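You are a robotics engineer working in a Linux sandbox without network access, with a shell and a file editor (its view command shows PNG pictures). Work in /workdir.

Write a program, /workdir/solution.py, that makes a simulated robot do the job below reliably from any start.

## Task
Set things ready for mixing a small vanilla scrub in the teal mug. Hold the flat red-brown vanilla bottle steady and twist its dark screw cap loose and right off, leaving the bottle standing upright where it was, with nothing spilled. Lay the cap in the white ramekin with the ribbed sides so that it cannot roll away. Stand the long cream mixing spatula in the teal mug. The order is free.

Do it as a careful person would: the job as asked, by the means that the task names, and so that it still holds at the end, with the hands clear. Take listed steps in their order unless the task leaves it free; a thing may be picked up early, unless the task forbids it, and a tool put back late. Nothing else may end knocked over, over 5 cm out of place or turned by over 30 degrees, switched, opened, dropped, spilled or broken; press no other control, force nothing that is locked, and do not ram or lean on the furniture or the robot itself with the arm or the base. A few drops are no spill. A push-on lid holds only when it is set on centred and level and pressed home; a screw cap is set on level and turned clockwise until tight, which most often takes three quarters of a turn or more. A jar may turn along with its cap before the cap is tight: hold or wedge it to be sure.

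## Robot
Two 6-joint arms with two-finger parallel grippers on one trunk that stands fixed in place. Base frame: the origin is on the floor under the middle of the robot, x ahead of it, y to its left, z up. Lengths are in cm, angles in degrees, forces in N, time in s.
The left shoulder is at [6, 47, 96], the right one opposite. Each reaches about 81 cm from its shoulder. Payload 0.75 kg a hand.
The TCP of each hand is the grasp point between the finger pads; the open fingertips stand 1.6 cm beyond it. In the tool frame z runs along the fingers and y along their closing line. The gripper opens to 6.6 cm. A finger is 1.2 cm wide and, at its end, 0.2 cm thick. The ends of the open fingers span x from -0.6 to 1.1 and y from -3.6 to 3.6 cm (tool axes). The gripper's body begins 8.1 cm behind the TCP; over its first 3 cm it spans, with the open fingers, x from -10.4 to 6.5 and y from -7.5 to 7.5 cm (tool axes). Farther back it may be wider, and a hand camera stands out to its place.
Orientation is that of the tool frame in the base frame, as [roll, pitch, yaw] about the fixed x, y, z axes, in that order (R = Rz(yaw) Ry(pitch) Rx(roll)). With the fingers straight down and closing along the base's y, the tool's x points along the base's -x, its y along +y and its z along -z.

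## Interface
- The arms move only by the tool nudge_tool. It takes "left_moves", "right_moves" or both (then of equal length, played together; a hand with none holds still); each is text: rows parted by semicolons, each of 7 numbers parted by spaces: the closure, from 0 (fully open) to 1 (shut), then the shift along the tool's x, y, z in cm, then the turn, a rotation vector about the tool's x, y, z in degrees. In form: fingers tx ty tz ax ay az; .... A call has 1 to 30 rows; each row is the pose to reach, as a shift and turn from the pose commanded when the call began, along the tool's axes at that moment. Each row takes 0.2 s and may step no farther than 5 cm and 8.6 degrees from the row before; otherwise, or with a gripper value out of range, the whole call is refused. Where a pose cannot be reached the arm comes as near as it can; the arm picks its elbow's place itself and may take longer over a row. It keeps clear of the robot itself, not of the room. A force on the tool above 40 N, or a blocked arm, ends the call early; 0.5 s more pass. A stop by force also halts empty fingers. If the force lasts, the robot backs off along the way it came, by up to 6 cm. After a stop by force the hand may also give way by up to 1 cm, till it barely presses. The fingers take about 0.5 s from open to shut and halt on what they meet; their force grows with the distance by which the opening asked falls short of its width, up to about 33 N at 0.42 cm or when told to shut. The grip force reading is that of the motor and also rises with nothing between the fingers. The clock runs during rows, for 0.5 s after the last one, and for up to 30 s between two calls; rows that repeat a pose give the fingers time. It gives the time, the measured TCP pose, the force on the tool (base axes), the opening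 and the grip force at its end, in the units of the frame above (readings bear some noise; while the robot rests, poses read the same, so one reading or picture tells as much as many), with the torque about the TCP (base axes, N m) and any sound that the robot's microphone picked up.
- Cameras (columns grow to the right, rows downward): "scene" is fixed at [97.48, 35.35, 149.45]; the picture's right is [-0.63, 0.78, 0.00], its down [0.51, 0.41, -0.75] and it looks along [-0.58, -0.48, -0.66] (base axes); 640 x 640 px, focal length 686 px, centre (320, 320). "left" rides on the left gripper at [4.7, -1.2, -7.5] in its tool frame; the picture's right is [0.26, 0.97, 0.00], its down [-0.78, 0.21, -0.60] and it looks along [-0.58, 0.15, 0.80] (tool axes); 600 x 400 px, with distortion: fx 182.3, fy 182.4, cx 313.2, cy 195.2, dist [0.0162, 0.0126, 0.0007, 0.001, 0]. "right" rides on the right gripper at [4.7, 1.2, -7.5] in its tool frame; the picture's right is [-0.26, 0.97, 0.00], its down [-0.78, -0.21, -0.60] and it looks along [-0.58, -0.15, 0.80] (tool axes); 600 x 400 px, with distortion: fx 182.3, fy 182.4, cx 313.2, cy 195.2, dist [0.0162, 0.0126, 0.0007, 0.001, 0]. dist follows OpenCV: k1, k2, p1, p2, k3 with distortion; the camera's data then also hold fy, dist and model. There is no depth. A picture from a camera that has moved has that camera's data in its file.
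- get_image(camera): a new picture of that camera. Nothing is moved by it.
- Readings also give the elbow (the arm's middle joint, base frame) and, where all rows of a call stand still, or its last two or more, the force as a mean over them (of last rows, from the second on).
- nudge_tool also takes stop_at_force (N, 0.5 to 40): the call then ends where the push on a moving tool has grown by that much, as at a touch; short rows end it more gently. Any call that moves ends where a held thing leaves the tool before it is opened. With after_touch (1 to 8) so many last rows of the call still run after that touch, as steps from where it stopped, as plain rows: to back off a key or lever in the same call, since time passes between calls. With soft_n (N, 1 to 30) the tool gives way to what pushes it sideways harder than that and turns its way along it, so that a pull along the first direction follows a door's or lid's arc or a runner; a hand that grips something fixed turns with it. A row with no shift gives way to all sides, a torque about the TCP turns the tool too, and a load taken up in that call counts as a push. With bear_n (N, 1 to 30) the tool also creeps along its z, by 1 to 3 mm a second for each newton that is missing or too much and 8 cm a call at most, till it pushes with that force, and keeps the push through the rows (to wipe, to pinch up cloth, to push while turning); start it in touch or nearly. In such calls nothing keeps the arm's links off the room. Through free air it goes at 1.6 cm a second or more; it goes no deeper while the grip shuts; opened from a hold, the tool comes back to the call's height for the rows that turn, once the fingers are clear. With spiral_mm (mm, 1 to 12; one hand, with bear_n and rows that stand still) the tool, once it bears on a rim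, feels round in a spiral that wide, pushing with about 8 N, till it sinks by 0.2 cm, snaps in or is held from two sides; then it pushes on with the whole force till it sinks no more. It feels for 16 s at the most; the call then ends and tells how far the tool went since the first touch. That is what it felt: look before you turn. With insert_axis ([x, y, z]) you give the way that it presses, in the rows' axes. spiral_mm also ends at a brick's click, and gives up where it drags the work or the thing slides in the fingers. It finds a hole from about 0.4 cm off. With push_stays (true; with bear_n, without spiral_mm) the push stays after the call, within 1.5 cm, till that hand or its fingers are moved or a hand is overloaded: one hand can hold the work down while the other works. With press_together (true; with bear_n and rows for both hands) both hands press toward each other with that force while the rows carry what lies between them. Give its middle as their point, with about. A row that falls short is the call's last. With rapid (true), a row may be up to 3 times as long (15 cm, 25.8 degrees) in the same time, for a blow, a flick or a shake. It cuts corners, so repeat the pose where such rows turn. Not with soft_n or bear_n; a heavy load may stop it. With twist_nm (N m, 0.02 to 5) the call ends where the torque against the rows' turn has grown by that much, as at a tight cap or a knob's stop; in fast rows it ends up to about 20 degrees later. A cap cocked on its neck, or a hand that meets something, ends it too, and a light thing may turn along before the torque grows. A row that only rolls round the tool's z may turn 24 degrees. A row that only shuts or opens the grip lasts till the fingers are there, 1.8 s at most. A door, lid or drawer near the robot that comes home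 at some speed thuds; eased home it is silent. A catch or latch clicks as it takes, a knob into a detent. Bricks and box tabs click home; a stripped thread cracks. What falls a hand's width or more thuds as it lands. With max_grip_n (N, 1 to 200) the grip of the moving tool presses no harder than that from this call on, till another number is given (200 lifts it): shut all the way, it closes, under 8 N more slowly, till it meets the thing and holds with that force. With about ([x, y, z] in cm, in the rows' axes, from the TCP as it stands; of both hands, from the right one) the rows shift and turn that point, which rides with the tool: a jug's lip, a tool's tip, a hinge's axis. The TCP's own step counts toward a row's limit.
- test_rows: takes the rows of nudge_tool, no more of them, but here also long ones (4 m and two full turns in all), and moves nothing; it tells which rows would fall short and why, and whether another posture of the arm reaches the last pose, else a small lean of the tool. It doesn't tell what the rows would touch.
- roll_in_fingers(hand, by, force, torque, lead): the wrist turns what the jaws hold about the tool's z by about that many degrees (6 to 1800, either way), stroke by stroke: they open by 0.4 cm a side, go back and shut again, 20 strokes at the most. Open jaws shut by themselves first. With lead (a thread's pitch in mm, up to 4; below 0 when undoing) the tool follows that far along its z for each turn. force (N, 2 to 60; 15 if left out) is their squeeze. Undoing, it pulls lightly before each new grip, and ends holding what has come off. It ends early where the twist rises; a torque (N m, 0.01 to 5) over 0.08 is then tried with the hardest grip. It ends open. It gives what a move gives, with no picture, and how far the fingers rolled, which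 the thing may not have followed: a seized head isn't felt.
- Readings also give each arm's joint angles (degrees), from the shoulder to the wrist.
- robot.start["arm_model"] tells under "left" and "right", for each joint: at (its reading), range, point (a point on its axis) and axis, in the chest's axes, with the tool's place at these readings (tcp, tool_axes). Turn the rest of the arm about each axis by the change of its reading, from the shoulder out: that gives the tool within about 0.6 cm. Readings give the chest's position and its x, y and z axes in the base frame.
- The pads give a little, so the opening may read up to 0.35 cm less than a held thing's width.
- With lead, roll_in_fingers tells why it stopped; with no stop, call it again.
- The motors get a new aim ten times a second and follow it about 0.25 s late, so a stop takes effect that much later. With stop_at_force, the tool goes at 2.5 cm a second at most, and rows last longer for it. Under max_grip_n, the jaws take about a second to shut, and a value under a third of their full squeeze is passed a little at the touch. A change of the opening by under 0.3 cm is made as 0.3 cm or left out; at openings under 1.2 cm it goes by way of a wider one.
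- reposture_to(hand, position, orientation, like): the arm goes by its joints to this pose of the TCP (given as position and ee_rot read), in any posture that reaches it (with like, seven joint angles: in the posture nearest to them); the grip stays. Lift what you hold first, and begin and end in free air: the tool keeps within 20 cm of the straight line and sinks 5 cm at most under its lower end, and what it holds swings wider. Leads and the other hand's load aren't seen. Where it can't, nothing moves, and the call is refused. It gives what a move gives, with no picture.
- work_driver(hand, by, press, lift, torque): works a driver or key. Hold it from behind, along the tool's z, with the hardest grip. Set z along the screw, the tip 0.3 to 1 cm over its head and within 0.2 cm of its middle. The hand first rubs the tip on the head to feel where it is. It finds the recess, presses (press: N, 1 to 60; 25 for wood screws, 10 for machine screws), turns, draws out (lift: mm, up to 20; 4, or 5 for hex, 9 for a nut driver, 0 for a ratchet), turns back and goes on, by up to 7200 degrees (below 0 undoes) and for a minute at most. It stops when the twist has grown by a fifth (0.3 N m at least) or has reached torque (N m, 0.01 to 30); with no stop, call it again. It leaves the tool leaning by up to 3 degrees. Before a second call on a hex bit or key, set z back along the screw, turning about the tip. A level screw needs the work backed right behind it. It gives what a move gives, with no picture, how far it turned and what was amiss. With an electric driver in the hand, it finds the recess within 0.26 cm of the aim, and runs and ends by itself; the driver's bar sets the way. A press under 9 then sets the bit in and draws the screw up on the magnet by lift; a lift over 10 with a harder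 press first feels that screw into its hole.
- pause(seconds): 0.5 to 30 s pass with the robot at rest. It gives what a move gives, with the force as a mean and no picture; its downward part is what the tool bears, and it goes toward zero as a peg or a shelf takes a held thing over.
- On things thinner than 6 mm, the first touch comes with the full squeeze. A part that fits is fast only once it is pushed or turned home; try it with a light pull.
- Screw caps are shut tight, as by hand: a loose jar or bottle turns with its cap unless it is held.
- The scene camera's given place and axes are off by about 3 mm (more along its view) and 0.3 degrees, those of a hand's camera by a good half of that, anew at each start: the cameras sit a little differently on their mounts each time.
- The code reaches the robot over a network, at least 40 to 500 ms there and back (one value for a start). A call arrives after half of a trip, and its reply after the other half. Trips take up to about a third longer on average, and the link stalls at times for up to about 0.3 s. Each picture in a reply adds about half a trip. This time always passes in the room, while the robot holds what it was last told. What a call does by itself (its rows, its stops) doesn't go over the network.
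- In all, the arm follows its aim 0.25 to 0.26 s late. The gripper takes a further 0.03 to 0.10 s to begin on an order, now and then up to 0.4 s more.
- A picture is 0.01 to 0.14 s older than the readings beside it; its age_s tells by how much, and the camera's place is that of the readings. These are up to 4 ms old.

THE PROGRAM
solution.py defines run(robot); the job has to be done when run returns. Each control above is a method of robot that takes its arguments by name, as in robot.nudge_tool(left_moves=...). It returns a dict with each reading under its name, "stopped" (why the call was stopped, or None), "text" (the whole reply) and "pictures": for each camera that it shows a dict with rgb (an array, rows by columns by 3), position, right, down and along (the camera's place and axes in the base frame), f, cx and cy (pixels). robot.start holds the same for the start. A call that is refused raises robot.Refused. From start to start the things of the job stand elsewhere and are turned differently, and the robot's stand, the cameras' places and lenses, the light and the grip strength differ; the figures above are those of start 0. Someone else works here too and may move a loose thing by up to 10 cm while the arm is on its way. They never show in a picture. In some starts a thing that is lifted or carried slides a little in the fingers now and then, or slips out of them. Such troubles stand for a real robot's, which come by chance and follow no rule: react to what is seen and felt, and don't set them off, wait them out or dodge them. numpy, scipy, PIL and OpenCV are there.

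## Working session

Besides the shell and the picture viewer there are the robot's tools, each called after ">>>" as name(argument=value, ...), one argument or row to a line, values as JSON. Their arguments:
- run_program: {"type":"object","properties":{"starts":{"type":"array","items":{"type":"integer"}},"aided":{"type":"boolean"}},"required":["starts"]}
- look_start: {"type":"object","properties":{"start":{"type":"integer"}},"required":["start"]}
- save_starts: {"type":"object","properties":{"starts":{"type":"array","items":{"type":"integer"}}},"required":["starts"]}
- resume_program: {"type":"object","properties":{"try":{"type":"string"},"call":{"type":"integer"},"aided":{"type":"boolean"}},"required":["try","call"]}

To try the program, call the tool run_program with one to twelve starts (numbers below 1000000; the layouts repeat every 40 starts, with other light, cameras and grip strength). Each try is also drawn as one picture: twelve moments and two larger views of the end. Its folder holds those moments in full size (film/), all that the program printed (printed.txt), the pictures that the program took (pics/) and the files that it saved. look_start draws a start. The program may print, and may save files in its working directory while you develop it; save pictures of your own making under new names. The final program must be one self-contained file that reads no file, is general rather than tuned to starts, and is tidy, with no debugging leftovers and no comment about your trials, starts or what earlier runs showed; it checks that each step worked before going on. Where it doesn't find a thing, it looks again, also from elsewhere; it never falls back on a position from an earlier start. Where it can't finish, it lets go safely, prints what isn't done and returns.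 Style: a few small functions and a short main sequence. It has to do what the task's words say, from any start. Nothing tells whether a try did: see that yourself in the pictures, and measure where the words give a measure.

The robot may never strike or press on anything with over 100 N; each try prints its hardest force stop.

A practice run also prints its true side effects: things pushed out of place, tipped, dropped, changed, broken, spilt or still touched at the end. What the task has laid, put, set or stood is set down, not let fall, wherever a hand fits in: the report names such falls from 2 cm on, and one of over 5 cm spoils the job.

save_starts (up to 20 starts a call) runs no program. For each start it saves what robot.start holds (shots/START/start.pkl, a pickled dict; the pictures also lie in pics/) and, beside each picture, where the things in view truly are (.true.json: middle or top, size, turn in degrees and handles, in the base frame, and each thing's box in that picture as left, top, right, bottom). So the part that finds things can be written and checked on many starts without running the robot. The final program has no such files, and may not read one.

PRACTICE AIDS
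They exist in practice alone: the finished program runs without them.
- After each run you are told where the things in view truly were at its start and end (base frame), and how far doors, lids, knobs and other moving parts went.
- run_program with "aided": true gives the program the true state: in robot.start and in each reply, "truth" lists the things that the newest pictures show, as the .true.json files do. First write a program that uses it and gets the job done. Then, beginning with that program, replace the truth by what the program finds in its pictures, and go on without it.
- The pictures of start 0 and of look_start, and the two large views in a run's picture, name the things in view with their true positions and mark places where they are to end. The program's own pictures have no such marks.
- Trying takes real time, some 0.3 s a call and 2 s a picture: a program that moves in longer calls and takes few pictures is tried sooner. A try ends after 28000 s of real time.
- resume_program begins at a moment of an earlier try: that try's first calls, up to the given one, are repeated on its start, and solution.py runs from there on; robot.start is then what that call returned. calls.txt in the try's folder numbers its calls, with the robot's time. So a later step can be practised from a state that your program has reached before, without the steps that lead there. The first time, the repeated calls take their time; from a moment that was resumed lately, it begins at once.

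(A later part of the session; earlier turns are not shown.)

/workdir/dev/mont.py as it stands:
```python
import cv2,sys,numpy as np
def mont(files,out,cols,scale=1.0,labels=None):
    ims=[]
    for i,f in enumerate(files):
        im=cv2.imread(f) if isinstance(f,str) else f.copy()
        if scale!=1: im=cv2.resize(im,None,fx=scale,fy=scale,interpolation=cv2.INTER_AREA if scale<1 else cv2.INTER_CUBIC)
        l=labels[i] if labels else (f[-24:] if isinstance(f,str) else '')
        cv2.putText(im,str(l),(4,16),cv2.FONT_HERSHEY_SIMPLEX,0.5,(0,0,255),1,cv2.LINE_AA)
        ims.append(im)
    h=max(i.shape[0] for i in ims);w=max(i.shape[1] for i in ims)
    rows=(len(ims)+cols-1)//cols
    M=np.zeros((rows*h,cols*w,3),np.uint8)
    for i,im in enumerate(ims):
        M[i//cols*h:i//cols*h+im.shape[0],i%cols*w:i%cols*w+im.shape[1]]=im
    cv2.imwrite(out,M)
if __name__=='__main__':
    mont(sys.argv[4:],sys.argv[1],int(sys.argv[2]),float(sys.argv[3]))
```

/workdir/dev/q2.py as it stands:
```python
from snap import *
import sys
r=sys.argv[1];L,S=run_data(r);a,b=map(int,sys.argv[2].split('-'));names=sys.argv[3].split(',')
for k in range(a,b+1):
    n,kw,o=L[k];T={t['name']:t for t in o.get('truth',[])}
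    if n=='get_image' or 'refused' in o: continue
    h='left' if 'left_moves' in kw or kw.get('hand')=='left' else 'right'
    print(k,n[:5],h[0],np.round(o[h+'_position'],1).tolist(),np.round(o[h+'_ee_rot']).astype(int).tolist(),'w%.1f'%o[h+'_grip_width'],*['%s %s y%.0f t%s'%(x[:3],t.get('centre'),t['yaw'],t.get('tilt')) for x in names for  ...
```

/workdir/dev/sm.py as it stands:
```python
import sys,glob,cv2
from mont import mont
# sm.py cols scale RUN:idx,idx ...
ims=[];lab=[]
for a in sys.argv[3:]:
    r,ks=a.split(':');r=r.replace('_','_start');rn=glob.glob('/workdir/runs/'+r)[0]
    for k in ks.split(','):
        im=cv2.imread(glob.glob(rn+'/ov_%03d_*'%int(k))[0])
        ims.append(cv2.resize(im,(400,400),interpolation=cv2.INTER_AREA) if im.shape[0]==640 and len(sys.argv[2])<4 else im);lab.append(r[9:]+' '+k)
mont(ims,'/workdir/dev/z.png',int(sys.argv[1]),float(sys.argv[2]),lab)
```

```bash
cd /workdir/runs; for s in 129 102; do echo == $s; grep -v -E "swing|stroke|turned" 030_start$s/notes.txt | cut -c1-200 | head -62; done; grep -hE "\] pull" 030_start*/notes.txt | cut -c1-170
```

```text
== 129
[5] find mug 1 1.0770280383590978 [ 53.96 -16.11  76.  ]
[5] find bottle 1 1.0362284624513038 [56.69  7.81 76.  ]
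[5] find ramekin 1 1.0362404078250704 [42.34  2.31 76.  ]
[5] find spatula 1 0.8096965798135856 [51.7  17.72 76.  ]
[8] look left [-0.11  0.05  0.23 -1.66  1.33  3.02 -0.21  0.05 -0.02  0.07 -0.09  0.21] None
[11] look left [ 0.08  0.03  0.28 -1.85  1.12  3.25 -0.33  0.12 -0.08  0.04 -0.39  0.26] None
[14] look left [ 0.31  0.    0.29 -1.93  0.9   3.6  -0.38  0.34 -0.03  0.09 -0.06  0.09] None
[20] look right [ 0.57  0.41 -0.03 -1.04  0.56 -1.98  0.16  0.35  0.05 -0.26  0.05  0.08] None
[23] look right [ 0.59  0.36 -0.01 -1.08  0.51 -1.97  0.11  0.33  0.07 -0.28  0.04 -0.  ] None
[26] look right [ 0.63  0.33  0.06 -1.17  0.5  -2.04  0.04  0.47 -0.05 -0.33  0.12 -0.04] None
[29] doubtful []
[29] plan_uncapping 165.2 ('left', 2.5, np.float64(25.0), array([-16.,   6.,  30.]), False)
[34] check mug 1.00 1.08 [ 0.06 -0.17  0.  ]
[34] check capped 1.00 1.01 [-0.02  0.08  0.  ]
[34] check ramekin 1.00 1.05 [-0.13  0.08  0.  ]
[34] check spatula 0.35 1.07 [0.05 0.05 0.  ]
[35] look left [ 0.2   0.05 -0.11 -1.66  1.42  3.57 -0.13  0.25 -0.21  0.25 -0.28  0.15] [56.62  7.77 76.  ]
[35] missing? left capped 48 0.99
[37] look left [ 0.16  0.08 -0.13 -1.63  1.42  3.51 -0.08  0.25 -0.25  0.32 -0.09  0.1 ] [56.59  7.77 76.  ]
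[37] missing? left capped 51 0.94
[41] unsettled left [ 0.23 -0.05  0.26 -0.41 -0.47  0.43] [-0.1   1.14  1.34  0.02 -0.2   0.05]
[42] unsettled left [-0.28  0.27 -0.48  0.74  0.64  0.06] [ 0.07  1.37  0.73  0.21 -0.12 -0.23]
[44] look left [ 0.14  0.06 -0.1  -1.6   1.44  3.45 -0.04  0.2  -0.23  0.37  0.26  0.22] [56.61  7.69 76.  ]
[44] missing? left capped 52 0.92
[48] at [-0.01  0.    0.02 -0.09  0.09  0.13]
[49] took capped 2.48 [-0.01  0.12 -0.03  0.18  0.05  0.25] ext [57.1, 7.2, 81.1] -9.0 cap [57.1, 7.2, 85.8] -9.0 pat [52.1, 16.8, 76.2] 45.0
[53] set [ 0.31 -0.41  1.65 -0.86 -0.97 -0.54] 2.48 ext [41.8, 13.2, 81.5] 21.0 cap [41.6, 13.2, 86.1] 21.0 pat [51.2, 18.5, 76.8] 24.0
[56] let_go [2.29 2.92 3.62 5.32 6.11]
[59] plan_uncapping 25.9 ('right', 2.5, np.float64(60.0), array([0., 0., 0.]), True)
[64] check mug 1.00 1.09 [ 0.09 -0.17  0.  ]
[64] check capped 0.98 0.46 [0.2  0.31 0.  ]
[64] TROUBLE the capped is no longer where it was
[67] let_go [0.43 0.87 1.66 2.62 3.28]
[73] find mug 1 1.0885739168147979 [ 53.96 -16.11  76.  ]
[73] find bottle 1 0.5795060954805034 [49.26 22.75 76.  ]
[73] find ramekin 1 1.0354957043527908 [42.34  2.3  76.  ]
[73] find spatula 1 0.8004944108292658 [51.3  19.67 76.  ]
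[76] look left [ 0.19  0.12 -0.25 -1.58  1.58  3.49 -0.09  0.26 -0.18  0.44 -0.13  0.1 ] None
[79] look left [ 0.19  0.07 -0.18 -1.48  1.35  3.54 -0.11  0.26 -0.25  0.78 -0.45  0.18] None
[82] look left [ 0.26  0.11 -0.23 -1.5   1.23  3.72 -0.15  0.29 -0.23  0.69 -0.27 -0.1 ] None
[88] look right [ 0.64  0.37 -0.06 -1.28  0.69 -2.    0.06  0.54  0.05 -0.29 -0.08 -0.09] None
[91] look right [ 0.63  0.36 -0.05 -1.28  0.66 -2.02  0.05  0.51  0.05 -0.27 -0.1  -0.13] None
[94] look right [ 0.62  0.35 -0.04 -1.32  0.76 -2.08  0.    0.63 -0.06 -0.18  0.05 -0.24] None
[97] doubtful []
[97] find bottle 9 0.4627372501821721 [76.68 54.38 76.  ]
[97] TROUBLE cannot find the bottle
[100] find mug 1 1.0884235414627654 [ 53.96 -16.11  76.  ]
[100] find bottle 1 0.5795169842807476 [49.27 22.75 76.  ]
[100] find ramekin 1 1.0435692750739205 [42.34  2.3  76.  ]
[100] find spatula 1 0.7998597256219918 [51.29 19.67 76.  ]
[103] look left [ 0.29  0.05 -0.16 -1.48  1.25  3.76 -0.2   0.36 -0.22  0.89 -0.37 -0.05] None
[106] look left [ 0.28  0.05 -0.17 -1.38  1.18  3.77 -0.19  0.48 -0.17  0.8  -0.52  0.01] None
[109] look left [ 0.34  0.09 -0.22 -1.43  1.13  3.92 -0.24  0.5  -0.19  0.69 -0.4  -0.17] None
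[115] look right [ 0.62  0.31 -0.02 -1.38  0.84 -2.05  0.04  0.67  0.02 -0.19 -0.09 -0.22] None
[118] look right [ 0.62  0.31 -0.05 -1.37  0.83 -2.06  0.04  0.67  0.02 -0.13 -0.14 -0.27] None
[121] look right [ 0.58  0.29 -0.02 -1.45  0.87 -2.13 -0.04  0.7   0.01 -0.12  0.12 -0.18] None
[124] doubtful []
[124] find bottle 9 0.4354782996193287 [41.74 13.67 76.  ]
[124] TROUBLE cannot find the bottle
[127] find mug 1 1.0811208290656102 [ 53.96 -16.12  76.  ]
[127] find bottle 1 0.5809617394066773 [49.26 22.75 76.  ]
[127] find ramekin 1 1.038227377022491 [42.35  2.3  76.  ]
== 102
[5] find mug 1 1.079874655118459 [67.88 -8.31 76.  ]
[5] find bottle 1 1.0148452616743844 [62.47  5.2  76.  ]
[5] find ramekin 1 0.6473873696115092 [79.76 17.98 76.  ]
[5] find spatula 1 0.666297562600495 [79.3  46.41 76.  ]
[8] look left [-1.24  0.17 -0.02  3.92  0.82 -0.04  0.44  0.28  0.05 -0.29  0.36 -0.17] None
[11] look left [-1.15  0.16 -0.03  3.86  0.83  0.02  0.51  0.26  0.09 -0.19  0.29 -0.23] None
[14] look left [-1.44  0.12 -0.01  4.29  1.   -0.26  0.69  0.3  -0.01 -0.23  0.43 -0.14] None
[20] look right [-0.75 -0.07 -0.08  2.91 -0.08  0.77  0.23 -0.16  0.02  0.17  0.21  0.16] None
[23] look right [-1.06 -0.06 -0.14  3.53  0.01  0.31  0.25 -0.3   0.02  0.08  0.4   0.17] None
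[26] look right [-0.98 -0.07 -0.18  3.45  0.09  0.55  0.31 -0.18  0.03  0.05  0.38 -0.16] None
[29] doubtful ['ramekin', 'spatula']
[29] find ramekin 9 0.9498401128814012 [39.81 -0.73 76.  ]
[29] find spatula 9 1.0872431040447021 [50.04 12.21 76.  ]
[29] plan_uncapping inf None
[29] TROUBLE no way to hold the bottle and turn its cap
[32] find mug 1 1.0807083825447497 [67.9  -8.31 76.  ]
[32] find bottle 1 1.0169027100887758 [62.48  5.21 76.  ]
[32] find ramekin 1 0.6414042893977094 [79.77 17.97 76.  ]
[32] find spatula 1 0.5294308615019595 [79.06 46.33 76.  ]
[35] look left [-1.5   0.08  0.    4.37  1.02 -0.32  0.79  0.35 -0.01 -0.38  0.72 -0.06] None
[38] look left [-1.53  0.05  0.04  4.39  0.93 -0.36  0.67  0.36  0.06 -0.21  0.58 -0.2 ] None
[41] look left [-1.73  0.04  0.08  4.49  0.9  -0.33  0.83  0.36 -0.16 -0.73  0.88 -0.51] None
[47] look right [-1.07  0.02 -0.29  3.59  0.07  0.42  0.29 -0.04  0.04 -0.09  0.55 -0.08] None
[50] look right [-1.26  0.03 -0.33  3.9   0.15  0.06  0.33 -0.    0.04 -0.42  0.51 -0.34] None
[53] look right [-1.5   0.03 -0.4   4.22  0.39 -0.17  0.09  0.01  0.07  0.01  0.04  0.04] None
[56] doubtful ['ramekin']
[56] find ramekin 9 0.4312817469700432 [ 49.07 -45.5   76.  ]
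[56] find spatula 9 1.0518814666438838 [50.13 12.17 76.  ]
[56] TROUBLE cannot find the ramekin
[59] find mug 1 1.0820206657783338 [67.89 -8.31 76.  ]
[59] find bottle 1 1.0166358224255636 [62.48  5.22 76.  ]
[59] find ramekin 1 0.6477647167372086 [79.76 17.97 76.  ]
[59] find spatula 1 0.6031455877374543 [79.12 46.28 76.  ]
[62] look left [-1.71  0.03  0.13  4.51  0.76 -0.43  0.96  0.43 -0.3  -0.78  1.09 -0.61] None
[65] look left [-1.75  0.06  0.11  4.55  0.71 -0.48  0.91  0.44 -0.3  -0.72  1.1  -0.38] None
[68] look left [-1.75  0.07  0.09  4.57  0.68 -0.44  0.89  0.45 -0.29 -0.81  1.25 -0.19] None
[74] look right [-1.64  0.06 -0.4   4.39  0.37 -0.19  0.17  0.24  0.05 -0.46  0.17  0.4 ] None
[77] look right [-1.64  0.05 -0.37  4.39  0.36 -0.09  0.21  0.17  0.05 -0.43  0.3   0.61] None
[80] look right [-1.64  0.05 -0.39  4.33  0.32  0.05  0.12  0.17  0.11 -0.5   0.17  0.42] None
[83] doubtful ['ramekin', 'spatula']
[83] find ramekin 9 0.43026781469997294 [65.04 24.2  76.  ]
[83] find spatula 9 0.9111428023243341 [50.02 11.95 76.  ]
[83] TROUBLE cannot find the ramekin
[86] find mug 1 1.0801034378167917 [67.89 -8.31 76.  ]
[86] find bottle 1 1.0339788747006606 [62.48  5.21 76.  ]
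[86] find ramekin 1 0.6391720287088462 [79.78 17.97 76.  ]
[86] find spatula 1 0.4842419960248548 [79.08 45.69 76.  ]
[89] look left [-1.71  0.07  0.08  4.52  0.74 -0.37  0.94  0.52 -0.19 -0.82  1.38 -0.13] None
[92] look left [-1.74  0.03  0.13  4.5   0.7  -0.4   0.8   0.48 -0.15 -0.62  1.22 -0.28] None
[95] look left [-1.79  0.01  0.15  4.5   0.66 -0.36  0.88  0.49 -0.19 -0.9   1.46 -0.17] None
[101] look right [-1.68  0.09 -0.41  4.39  0.25 -0.03  0.15  0.24  0.11 -0.57  0.29  0.69] None
[104] look right [-1.75  0.15 -0.47  4.42  0.41 -0.    0.39  0.37  0.05 -1.19  0.99  1.16] None
[107] look right [-1.73  0.14 -0.46  4.54  0.36  0.03  0.45  0.35  0.06 -0.97  0.59  1.11] None
[110] doubtful ['capped', 'ramekin']
[110] find bottle 9 0.8638507761107044 [62.48  5.22 76.  ]
[110] find ramekin 9 0.522061492257848 [39.09 -5.03 76.  ]
[110] find spatula 9 1.0100204724671866 [49.93 12.09 76.  ]
[110] TROUBLE cannot find the ramekin
[113] find mug 1 1.0820965739767414 [67.89 -8.31 76.  ]
[113] find bottle 1 1.040737446876192 [62.46  5.21 76.  ]
[113] find ramekin 1 0.6495438751439188 [79.77 17.96 76.  ]
[113] find spatula 1 0.42118407961214466 [79.29 46.89 76.  ]
[84] pull -0.01 level 75.63 [-0.08 -0.25  0.27] 2.24 ext [44.4, -5.4, 81.4] -75.0 cap [44.4, -5.4, 86.4] -135.0 pat [52.1, 16.8, 76.2] 45.0
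[97] pull -0.47 level 75.52 [ 0.01 -0.32  0.6 ] 2.24 ext [44.4, -5.5, 81.8] -76.0 cap [44.4, -5.5, 86.8] -86.0 pat [52.1, 16.8, 76.2] 45.0
[110] pull 1.45 level 75.65 [-0.05 -0.04  1.5 ] 2.24 ext [44.6, -4.8, 81.1] -75.0 cap [44.5, -4.9, 87.8] -36.0 pat [52.1, 16.8, 76.2] 45.0
[100] pull 0.06 level 75.62 [-0.15  0.16  0.23] 2.26 ext [37.7, 12.2, 81.3] 18.0 cap [37.6, 12.3, 86.3] -44.0 pat [52.1, 16.8, 76.2] 45.0
[113] pull 0.03 level 75.74 [-0.06  0.22  0.43] 2.22 ext [38.0, 12.4, 81.5] 17.0 cap [37.9, 12.4, 86.6] 3.0 pat [52.1, 16.8, 76.2] 45.0
[126] pull 1.37 level 75.94 [0.2  0.17 1.5 ] 2.18 ext [38.6, 11.9, 81.3] 17.0 cap [38.3, 12.4, 87.9] 54.0 pat [52.1, 16.8, 76.2] 45.0
```

```bash
cd /workdir/dev; python q2.py 030_129 41-68 'extract bottle,spatula'; ls ../runs/030_start129 | grep ov_ | head -26 | tr '\n' ' '; echo; ls ../runs/030_start102 | grep ov_ | head -20 | tr '\n' ' '; grep -v -E "swing|stroke|turned|check|look|find" ../runs/030_start89/notes.txt | grep -B6 -A3 TROUBLE | cut -c1-200
```

```text
41 nudge l [56.5, 7.1, 81.6] [-179, 25, 170] w5.5 ext [57.1, 7.0, 81.1] y-9 t0 spa [52.1, 16.8, 76.2] y45 t0
42 nudge l [57.0, 6.7, 82.3] [-178, 26, 171] w5.5 ext [57.1, 7.0, 81.1] y-9 t0 spa [52.1, 16.8, 76.2] y45 t0
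43 nudge l [56.8, 7.0, 82.2] [-179, 25, 171] w5.5 ext [57.1, 7.0, 81.1] y-9 t0 spa [52.1, 16.8, 76.2] y45 t0
45 nudge l [56.4, 7.1, 81.1] [-179, 25, 169] w5.5 ext [57.1, 7.0, 81.1] y-9 t0 spa [52.1, 16.8, 76.2] y45 t0
46 nudge l [56.7, 7.0, 82.0] [-179, 26, 168] w5.5 ext [57.1, 7.0, 81.1] y-9 t0 spa [52.1, 16.8, 76.2] y45 t0
47 nudge l [56.8, 6.8, 82.0] [-179, 26, 169] w5.5 ext [57.1, 7.0, 81.1] y-9 t0 spa [52.1, 16.8, 76.2] y45 t0
48 nudge l [56.7, 7.0, 81.9] [-179, 26, 169] w5.5 ext [57.1, 7.0, 81.1] y-9 t0 spa [52.1, 16.8, 76.2] y45 t0
49 nudge l [56.7, 7.1, 81.8] [-179, 26, 169] w2.5 ext [57.1, 7.2, 81.1] y-9 t0 spa [52.1, 16.8, 76.2] y45 t0
50 nudge l [56.6, 7.1, 83.0] [-179, 25, 169] w2.5 ext [57.0, 7.2, 81.1] y-9 t0 spa [52.1, 16.8, 76.2] y45 t0
51 nudge l [40.8, 13.3, 83.6] [-178, 24, -160] w2.5 ext [41.5, 13.6, 81.7] y21 t1 spa [51.0, 18.4, 76.2] y22 t0
52 nudge l [41.0, 13.2, 83.4] [-179, 24, -161] w2.5 ext [41.7, 13.5, 81.5] y21 t1 spa [51.1, 18.4, 76.2] y23 t1
53 nudge l [41.1, 13.0, 83.2] [-178, 24, -161] w2.5 ext [41.8, 13.2, 81.5] y21 t3 spa [51.2, 18.5, 76.8] y24 t4
54 nudge l [41.1, 13.0, 83.3] [-178, 25, -161] w2.5 ext [41.8, 13.2, 81.5] y21 t3 spa [51.3, 18.5, 76.7] y24 t3
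55 nudge l [41.1, 13.0, 83.3] [-178, 25, -161] w2.5 ext [41.8, 13.2, 81.5] y21 t3 spa [51.3, 18.5, 76.5] y24 t2
56 nudge l [41.1, 12.9, 83.2] [-178, 25, -161] w5.5 ext [42.2, 12.4, 81.3] y21 t11 spa [51.4, 18.6, 76.2] y24 t0
57 nudge l [38.2, 12.1, 89.9] [-178, 24, -161] w5.5 ext [42.1, 12.5, 81.3] y20 t10 spa [51.4, 18.6, 76.2] y24 t0
58 nudge l [32.8, 30.2, 107.0] [180, 1, 148] w5.5 ext [42.1, 12.5, 81.3] y20 t10 spa [51.4, 18.6, 76.2] y24 t0
59 repos l [32.8, 30.2, 107.0] [180, 1, 148] w5.5 ext [42.1, 12.5, 81.3] y20 t10 spa [51.4, 18.6, 76.2] y24 t0
60 nudge r [32.5, -30.5, 107.5] [180, 2, -148] w5.5 ext [42.1, 12.5, 81.3] y20 t10 spa [51.4, 18.6, 76.2] y24 t0
61 nudge r [34.8, 5.9, 123.3] [97, 58, 129] w5.5 ext [42.1, 12.5, 81.3] y20 t10 spa [51.4, 18.6, 76.2] y24 t0
62 nudge r [35.0, 10.0, 83.6] [175, 60, -166] w5.5 ext [42.1, 12.5, 81.3] y20 t10 spa [51.4, 18.6, 76.2] y24 t0
63 repos r [35.0, 10.0, 83.6] [175, 60, -166] w5.5 ext [42.1, 12.5, 81.3] y20 t10 spa [51.4, 18.6, 76.2] y24 t0
65 nudge l [32.6, 30.4, 107.1] [-180, 1, 148] w6.6 ext [42.1, 12.5, 81.3] y20 t10 spa [51.4, 18.6, 76.2] y24 t0
66 nudge r [35.0, 10.0, 83.6] [175, 60, -166] w5.5 ext [42.1, 12.5, 81.3] y20 t10 spa [51.4, 18.6, 76.2] y24 t0
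67 nudge r [35.0, 10.0, 83.6] [175, 60, -166] w6.6 ext [42.1, 12.5, 81.3] y20 t10 spa [51.4, 18.6, 76.2] y24 t0
68 nudge r [29.2, 7.8, 87.4] [175, 59, -167] w6.6 ext [42.1, 12.5, 81.3] y20 t10 spa [51.4, 18.6, 76.2] y24 t0
ov_005_scene.jpg ov_008_left.jpg ov_011_left.jpg ov_014_left.jpg ov_015_scene.jpg ov_020_right.jpg ov_023_right.jpg ov_026_right.jpg ov_027_scene.jpg ov_034_scene.jpg ov_035_left.jpg ov_037_left.jpg ov_044_left.jpg ov_064_scene.jpg ov_073_scene.jpg ov_076_left.jpg ov_079_left.jpg ov_082_left.jpg ov_083_scene.jpg ov_088_right.jpg ov_091_right.jpg ov_094_right.jpg ov_095_scene.jpg ov_100_scene.jpg ov_103_left.jpg ov_106_left.jpg 
ov_005_scene.jpg ov_008_left.jpg ov_011_left.jpg ov_014_left.jpg ov_015_scene.jpg ov_020_right.jpg ov_023_right.jpg ov_026_right.jpg ov_027_scene.jpg ov_032_scene.jpg ov_035_left.jpg ov_038_left.jpg ov_041_left.jpg ov_042_scene.jpg ov_047_right.jpg ov_050_right.jpg ov_053_right.jpg ov_054_scene.jpg ov_059_scene.jpg ov_062_left.jpg [126] pull 1.37 level 75.94 [0.2  0.17 1.5 ] 2.18 ext [38.6, 11.9, 81.3] 17.0 cap [38.3, 12.4, 87.9] 54.0 pat [52.1, 16.8, 76.2] 45.0
[127] put_in 21.2 inf None
[140] stow [-0.09  0.03 -0.28  0.09  0.12 -0.11] ext [38.7, 11.9, 81.7] 17.0 cap [43.1, 1.0, 78.3] -57.0 pat [52.1, 16.8, 76.2] 45.0
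[142] let_go [2.33 3.95 4.3  5.4  9.45]
[149] cap_in left 0.09240058
[151] let_go [1.12 3.31 3.22 3.96 5.79]
[159] TROUBLE the bottle is no longer where it was
[162] let_go [0.15 0.97 1.74 2.65 3.59]
[191] doubtful []
[191] plan_stowing 46.1 spatula ('left', np.float64(-3.0), np.float64(20.0), None, None)
```

```bash
cd /workdir/dev; python sm.py 3 1 030_102:5,15,27,35,38,41,47,50,53
```

```text
(no output)
```

View /workdir/dev/z.png

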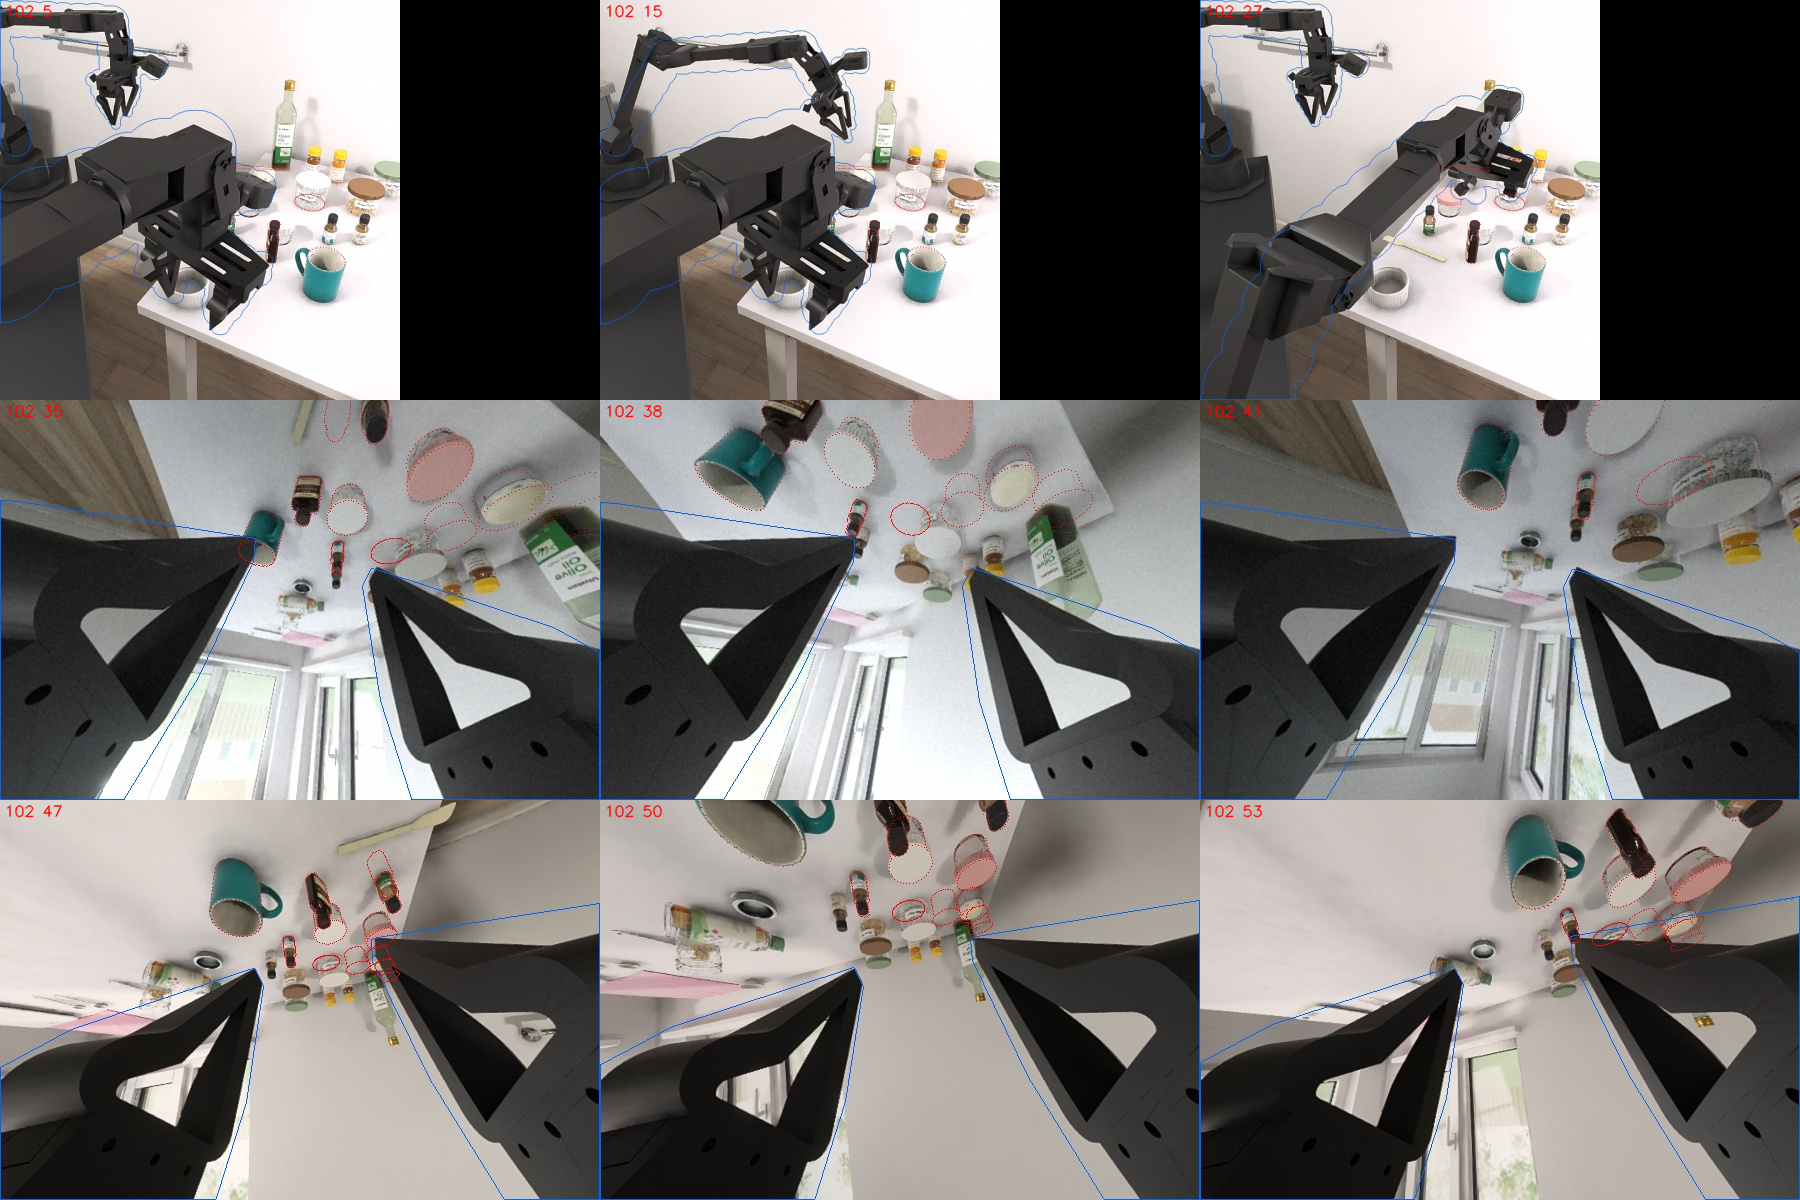

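```bash
cd /workdir/dev; python q2.py 030_89 98-160 'extract bottle' | cut -c1-120; python q2.py 030_104 82-112 'extract bottle' | cut -c1-120; grep -E "^\[15[0-9]\]" ../runs/030_start89/notes.txt
```

```text
99 nudge l [37.6, 11.8, 87.1] [178, 21, 46] w2.3 ext [37.7, 12.2, 81.3] y18 t2
101 nudge l [37.6, 11.8, 87.1] [178, 21, 46] w2.3 ext [37.7, 12.2, 81.3] y18 t1
102 nudge r [36.5, 10.8, 80.2] [176, 60, -170] w2.5 ext [37.7, 12.2, 81.3] y18 t1
103 nudge r [36.4, 10.7, 80.1] [176, 60, -170] w3.3 ext [37.7, 12.3, 81.4] y18 t1
104 nudge l [37.8, 11.7, 87.1] [177, 21, 45] w2.3 ext [38.0, 12.0, 81.3] y18 t2
105 nudge r [36.4, 10.6, 79.9] [178, 60, -169] w2.4 ext [37.9, 12.1, 81.2] y18 t1
106 nudge l [37.7, 11.6, 87.0] [177, 22, 45] w3.9 ext [37.9, 12.1, 81.1] y18 t1
107 nudge r [36.5, 10.5, 79.8] [176, 59, -171] w2.4 ext [38.0, 12.0, 81.1] y17 t0
108 nudge l [37.5, 11.8, 86.7] [176, 20, -5] w3.9 ext [38.0, 12.0, 81.1] y17 t0
109 nudge l [37.4, 11.7, 86.8] [176, 20, -5] w2.2 ext [38.0, 12.1, 81.1] y17 t1
110 nudge l [37.7, 11.5, 87.0] [177, 22, 45] w2.2 ext [38.0, 12.1, 81.1] y17 t1
112 nudge l [37.6, 11.8, 87.4] [178, 21, 45] w2.2 ext [38.0, 12.4, 81.5] y17 t1
114 nudge l [37.7, 11.7, 87.4] [178, 21, 45] w2.2 ext [38.0, 12.4, 81.6] y17 t1
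115 nudge r [36.4, 11.0, 80.3] [175, 60, -172] w2.4 ext [38.0, 12.4, 81.6] y17 t1
116 nudge r [36.4, 10.8, 79.9] [175, 59, -172] w3.3 ext [37.9, 12.5, 81.7] y17 t1
117 nudge l [37.9, 11.6, 87.2] [177, 21, 45] w2.2 ext [38.2, 12.2, 81.3] y17 t1
118 nudge r [36.4, 10.8, 79.8] [176, 59, -171] w2.4 ext [38.2, 12.3, 81.3] y17 t1
119 nudge l [37.8, 11.6, 86.9] [177, 21, 45] w3.8 ext [38.2, 12.3, 81.2] y17 t1
120 nudge r [36.7, 10.5, 79.7] [178, 59, -169] w2.4 ext [38.4, 12.0, 81.1] y17 t1
121 nudge l [37.6, 11.7, 86.8] [176, 20, -5] w3.8 ext [38.6, 11.9, 81.2] y17 t1
122 nudge l [37.5, 11.6, 86.9] [176, 20, -5] w2.2 ext [38.5, 12.0, 81.2] y17 t1
123 nudge l [37.7, 11.4, 87.3] [177, 22, 45] w2.2 ext [38.3, 12.1, 81.2] y18 t2
125 nudge l [37.9, 11.5, 88.8] [177, 22, 46] w2.2 ext [38.6, 11.9, 81.3] y17 t1
127 nudge l [37.9, 11.6, 91.3] [177, 22, 45] w2.2 ext [38.6, 11.9, 81.3] y17 t1
128 nudge l [41.1, 6.9, 109.5] [-156, 2, -166] w2.2 ext [38.6, 11.9, 81.4] y17 t1
129 nudge l [43.0, 0.8, 90.7] [180, -8, -64] w2.2 ext [38.7, 11.9, 81.5] y17 t1
130 nudge l [42.6, 1.2, 84.8] [178, -2, -64] w2.2 ext [38.7, 11.9, 81.6] y17 t1
131 repos l [42.5, 1.3, 84.6] [178, -2, -64] w2.2 ext [38.7, 11.9, 81.6] y17 t1
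134 nudge l [42.5, 1.2, 83.6] [178, -2, -65] w2.2 ext [38.7, 11.9, 81.6] y17 t1
137 nudge l [42.7, 1.3, 81.1] [178, -1, -65] w2.2 ext [38.7, 11.9, 81.6] y17 t1
140 nudge l [42.4, 1.3, 78.8] [178, -1, -65] w2.2 ext [38.7, 11.9, 81.7] y17 t1
141 nudge l [42.5, 1.3, 78.6] [178, -1, -65] w2.2 ext [38.7, 11.9, 81.7] y17 t1
142 nudge l [42.5, 1.3, 78.7] [178, -1, -65] w2.8 ext [38.7, 11.9, 81.7] y17 t1
143 nudge l [42.4, 1.4, 88.1] [178, -1, -65] w2.8 ext [38.7, 11.9, 81.7] y17 t1
144 nudge l [42.4, 1.3, 88.3] [178, -1, -65] w6.6 ext [38.7, 11.9, 81.8] y17 t1
146 nudge l [37.7, 20.6, 114.5] [-166, 6, -154] w6.6 ext [38.7, 11.9, 81.9] y17 t1
147 nudge l [32.6, 30.3, 107.3] [-180, 1, 148] w6.6 ext [38.7, 11.9, 81.9] y17 t1
148 repos l [32.6, 30.3, 107.3] [-180, 1, 148] w6.6 ext [38.7, 11.9, 81.9] y17 t1
150 nudge r [36.9, 10.4, 80.4] [177, 59, -171] w2.4 ext [38.7, 11.9, 81.9] y17 t1
151 nudge r [36.9, 10.4, 80.4] [177, 59, -170] w5.5 ext [39.5, 12.0, 81.1] y12 t0
152 nudge r [31.1, 8.6, 84.0] [176, 59, -171] w5.5 ext [39.5, 12.0, 81.1] y12 t0
153 nudge r [34.0, -4.9, 116.2] [151, 52, -140] w5.5 ext [39.5, 12.0, 81.1] y12 t0
154 nudge r [32.7, -30.4, 107.2] [180, 2, -148] w5.5 ext [39.5, 12.0, 81.1] y12 t0
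155 repos r [32.7, -30.4, 107.2] [-180, 1, -148] w5.5 ext [39.5, 12.0, 81.1] y12 t0
156 nudge l [32.6, 30.5, 107.4] [180, 1, 148] w5.5 ext [39.5, 12.0, 81.1] y12 t0
157 nudge l [35.0, 10.8, 88.3] [-179, 24, -168] w5.5 ext [39.5, 12.0, 81.1] y12 t0
158 repos l [35.0, 10.8, 88.3] [-179, 24, -168] w5.5 ext [39.5, 12.0, 81.1] y12 t0
160 nudge r [32.6, -30.4, 107.3] [180, 2, -148] w6.6 ext [39.5, 12.0, 81.1] y12 t0
83 nudge r [44.6, -5.8, 86.9] [178, 19, -48] w2.2 ext [44.4, -5.4, 81.4] y-75 t0
85 nudge r [44.7, -5.8, 86.9] [178, 19, -47] w2.2 ext [44.4, -5.4, 81.4] y-75 t0
86 nudge l [45.2, -4.3, 80.7] [-175, 56, 109] w2.5 ext [44.4, -5.4, 81.5] y-75 t0
87 nudge l [45.1, -4.2, 80.5] [-176, 56, 109] w3.3 ext [44.5, -5.5, 81.5] y-75 t1
88 nudge r [44.8, -5.6, 86.6] [179, 20, -48] w2.2 ext [44.6, -5.2, 81.1] y-75 t0
89 nudge l [45.2, -4.2, 80.5] [-176, 56, 108] w2.5 ext [44.5, -5.2, 81.1] y-75 t1
90 nudge r [44.7, -5.5, 86.7] [179, 20, -48] w3.8 ext [44.5, -5.2, 81.1] y-75 t1
91 nudge l [45.2, -4.0, 80.4] [-175, 56, 109] w2.5 ext [44.5, -5.0, 81.1] y-76 t1
92 nudge r [44.6, -5.6, 86.4] [180, 19, -97] w3.8 ext [44.6, -5.0, 81.1] y-76 t1
93 nudge r [44.7, -5.7, 86.5] [180, 19, -97] w2.2 ext [44.6, -5.0, 81.1] y-76 t0
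94 nudge r [44.8, -5.8, 86.6] [180, 20, -48] w2.2 ext [44.4, -5.2, 81.1] y-76 t0
96 nudge r [44.8, -6.0, 87.3] [178, 19, -48] w2.2 ext [44.4, -5.5, 81.8] y-76 t1
98 nudge r [44.8, -6.1, 87.4] [178, 19, -48] w2.2 ext [44.4, -5.5, 81.8] y-76 t1
99 nudge l [45.1, -4.6, 81.1] [-175, 56, 108] w2.5 ext [44.4, -5.6, 81.8] y-76 t1
100 nudge l [45.1, -4.4, 81.0] [-176, 56, 107] w3.3 ext [44.4, -5.6, 81.9] y-76 t1
101 nudge r [44.9, -5.8, 86.8] [180, 20, -47] w2.2 ext [44.5, -5.1, 81.3] y-76 t1
102 nudge l [45.2, -4.4, 80.9] [-177, 56, 107] w2.5 ext [44.4, -5.1, 81.3] y-76 t0
103 nudge r [44.9, -5.7, 86.8] [-180, 20, -47] w3.8 ext [44.4, -5.1, 81.3] y-76 t1
104 nudge l [45.4, -4.1, 80.7] [-175, 56, 110] w2.5 ext [44.6, -4.8, 81.1] y-75 t1
105 nudge r [44.8, -5.6, 86.6] [180, 18, -97] w3.8 ext [44.6, -4.8, 81.1] y-75 t1
106 nudge r [44.8, -5.6, 86.5] [180, 18, -97] w2.2 ext [44.6, -4.8, 81.1] y-75 t1
107 nudge r [45.0, -5.7, 86.8] [180, 20, -48] w2.2 ext [44.5, -4.8, 81.1] y-76 t0
109 nudge r [45.0, -5.7, 88.3] [180, 19, -48] w2.2 ext [44.6, -4.8, 81.1] y-75 t0
111 nudge r [44.9, -5.9, 90.6] [179, 20, -47] w2.2 ext [44.6, -4.8, 81.1] y-75 t0
112 nudge r [32.9, -30.1, 107.2] [-180, 1, -148] w2.2 ext [44.6, -4.8, 81.1] y-75 t0
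[151] let_go [1.12 3.31 3.22 3.96 5.79]
[155] swing right [-0.2 -1.4  0.3 -0.1 -0.2  0. ]
[158] swing left [ 0.06 -0.15 -0.37  0.23 -0.24  0.4 ]
[159] check mug 1.00 1.16 [0.09 0.07 0.  ]
[159] check bottle 1.00 1.09 [1.57 0.11 0.  ]
[159] TROUBLE the bottle is no longer where it was
```

```bash
cd /workdir && wc -l src/* && cat dev/mk.sh && cat src/a_geometry.py
```

```text
  175 src/a_geometry.py
  324 src/b_vision.py
  144 src/c_arm.py
  144 src/d_map.py
  206 src/e_bench.py
  306 src/f_plan.py
  404 src/g_steps.py
 1703 total
#!/bin/bash
# mk.sh [final | extra files...]
cd /workdir
python - "$@" <<'P'
import sys,glob
parts=[open(f).read().rstrip('\n') for f in sorted(glob.glob('src/[a-y]_*.py'))]
if sys.argv[1:]!=['final']: parts+=[open(f'dev/{n}.py').read().strip('\n') for n in sys.argv[1:]+['wrap']]
open('solution.py','w').write('\n\n\n'.join(parts)+'\n')
P
python -m py_compile solution.py && wc -l solution.py
"""Uncap the vanilla bottle, lay the cap in the ramekin, stand the spatula in the mug.

Lengths are in cm and angles in degrees, in the robot's base frame. The scene camera
finds the things; each hand's camera then tells where that hand truly is among them.
"""
import collections
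import contextlib
import copy
import functools
import itertools
import math
from dataclasses import dataclass, replace

import cv2
import numpy as np
from scipy import ndimage
from scipy.linalg import block_diag
from scipy.spatial.distance import cdist
from scipy.spatial.transform import Rotation

TABLE = 76.0
UP = np.array([0.0, 0.0, 1.0])
SIDE = {"left": -1, "right": 1}


class Trouble(Exception):
    """A step did not work out."""


class Stopped(Trouble):
    """A move ended early."""


# ---------------------------------------------------------------- poses and kinematics

def spin(vector):
    """Rotation matrix of a rotation vector."""
    return cv2.Rodrigues(np.radians(vector))[0]


def turn_of(matrix):
    """Rotation vector of a rotation matrix."""
    return Rotation.from_matrix(matrix).as_rotvec(degrees=True)


def rz(angle):
    c, s = math.cos(math.radians(angle)), math.sin(math.radians(angle))
    return np.array([[c, -s, 0], [s, c, 0], [0, 0, 1]])


def ry(angle):
    c, s = math.cos(math.radians(angle)), math.sin(math.radians(angle))
    return np.array([[c, 0, s], [0, 1, 0], [-s, 0, c]])


def bearing(vector):
    return np.degrees(np.arctan2(vector[1], vector[0]))


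def wrap(angle, period=360):
    return (angle + period / 2) % period - period / 2


def aim(heading, tilt=0, roll=0):
    """Tool axes with the fingers tilted from straight down toward a heading."""
    return rz(heading) @ ry(180 - tilt) @ rz(roll)


@dataclass(frozen=True)
class Pose:
    p: np.ndarray
    R: np.ndarray

    def __matmul__(self, other):
        return Pose(self.p + self.R @ other.p, self.R @ other.R)

    def inverse(self):
        return Pose(-self.R.T @ self.p, self.R.T)

    def place(self, points):
        return self.p + np.asarray(points) @ self.R.T

    def moved(self, shift, turn=None):
        """Shifted, and turned about its own origin, along the base's axes."""
        return Pose(self.p + shift, self.R if turn is None else spin(turn) @ self.R)

    def offset_to(self, other):
        return np.r_[other.p - self.p, turn_of(other.R @ self.R.T)]

    def span_to(self, other):
        """The length of the way to another pose, with 2.5 degrees counted as 1 cm."""
        offset = self.offset_to(other)
        return max(np.linalg.norm(offset[:3]), np.linalg.norm(offset[3:]) / 2.5)

    def back(self, distance):
        """Drawn back along its own z."""
        return self.moved(-distance * self.R[:, 2])

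    def toward(self, other, shares):
        """Poses on the straight way to another one."""
        offset = self.offset_to(other)
        return [self.moved(share * offset[:3], share * offset[3:]) for share in shares]


def on_table(x, y, yaw=0, height=0):
    return Pose(np.array([x, y, TABLE + height]), rz(yaw))


UPPER_ARM, FOREARM, HAND, ELBOW_BEND = 30.59, 30.0, 19.97, 11.31
JOINT_LOW = np.array([-174, -103, 20, -174, -104, -174])
JOINT_HIGH = np.array([174, 69.8, 174, 174, 125, 174])


def in_range(q, margin=0):
    return np.all((JOINT_LOW + margin < q) & (q < JOINT_HIGH - margin))


def shoulder(side):
    return np.array([6.0, -47.0 * SIDE[side], 96.0])


def forward(side, q):
    """Tool pose and elbow point at six joint angles."""
    s = SIDE[side]
    waist = rz(s * q[0])
    elbow = shoulder(side) + UPPER_ARM * (waist @ ry(q[1] + ELBOW_BEND))[:, 2]
    forearm = waist @ ry(q[1] + q[2])
    R = forearm @ rz(s * q[3]) @ ry(q[4]) @ rz(s * q[5])
    return Pose(elbow + FOREARM * forearm[:, 2] + HAND * R[:, 2], R), elbow


def postures(side, pose):
    """The joint angles that reach a tool pose: two sets, or none."""
    s = SIDE[side]
    wrist = pose.p - HAND * pose.R[:, 2] - shoulder(side)
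    cosine = (wrist @ wrist - UPPER_ARM ** 2 - FOREARM ** 2) / (2 * UPPER_ARM * FOREARM)
    if abs(cosine) > 1:
        return []
    bend = np.arccos(cosine)
    lean = np.arctan2(np.hypot(*wrist[:2]), wrist[2]) - np.arctan2(
        FOREARM * np.sin(bend), UPPER_ARM + FOREARM * cosine)
    arm = [s * bearing(wrist), np.degrees(lean) - ELBOW_BEND, np.degrees(bend) + ELBOW_BEND]
    W = (rz(bearing(wrist)) @ ry(arm[1] + arm[2])).T @ pose.R
    pitch = np.degrees(np.arccos(np.clip(W[2, 2], -1, 1)))
    return [np.array(arm + [s * bearing(k * W[:2, 2]), k * pitch, s * bearing(k * W[2, :2] * [-1, 1])])
            for k in (1, -1)]


FINGER_BALLS = 24


@functools.lru_cache
def hand_balls(opening):
    """The gripper as balls (x, y, z, radius) in the tool frame, the fingers first."""
    finger = [(0, .3, 1, .6), (0, .4, -.3, .9), (-.7, .9, -1.8, 1), (.7, .9, -1.8, 1), (-1.2, 1.1, -3.2, 1.2),
              (1.3, 1.1, -3.2, 1.2), *[(x, y, z, 1.3) for x in (-1.6, 0, 1.7) for y, z in ((1.4, -4.7), (1.7, -6.4))]]
    balls = [(x, s * (y + opening / 2), z, r) for s in (-1, 1) for x, y, z, r in finger]
    balls += [(s * (2.3 - .17 * abs(y)), y, -8.5, 1.3) for s in (-1, 0, 1) for y in np.linspace(-6.4, 6.4, 9)]
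    balls += [(x, y, z, .6) for x in (-1.8, 1.8) for y in (-7, 7) for z in (-7.8, -9.3)]
    balls += [(5.4, y, -8.3, 1.1) for y in (-1.3, 1.3)]
    balls += [(x, y, z, 1.3) for y in (-1.1, 1.1)
              for x, z in [(-9.4, -11), (-9.9, -12), (-7.6, -12), (-8, -13), (-5, -12.8)]]
    return np.array(balls + [(0, 0, z, 3.2) for z in (-12, -15, -18, -20)])


def arm_balls(side, tool, elbow, opening):
    """Gripper, forearm and upper arm as balls in the base frame."""
    hand, steps, wrist = hand_balls(opening), np.arange(1, 9)[:, None] / 8, tool.back(HAND).p
    centres = [tool.place(hand[:, :3]), wrist + steps * (elbow - wrist), elbow + steps * (shoulder(side) - elbow)]
    return np.column_stack([np.concatenate(centres), np.append(hand[:, 3], [3.6] * 16)])


def apart(balls, others):
    """The least gap between two sets of balls."""
    return (cdist(balls[:, :3], others[:, :3]) - balls[:, 3:] - others[:, 3]).min()
```

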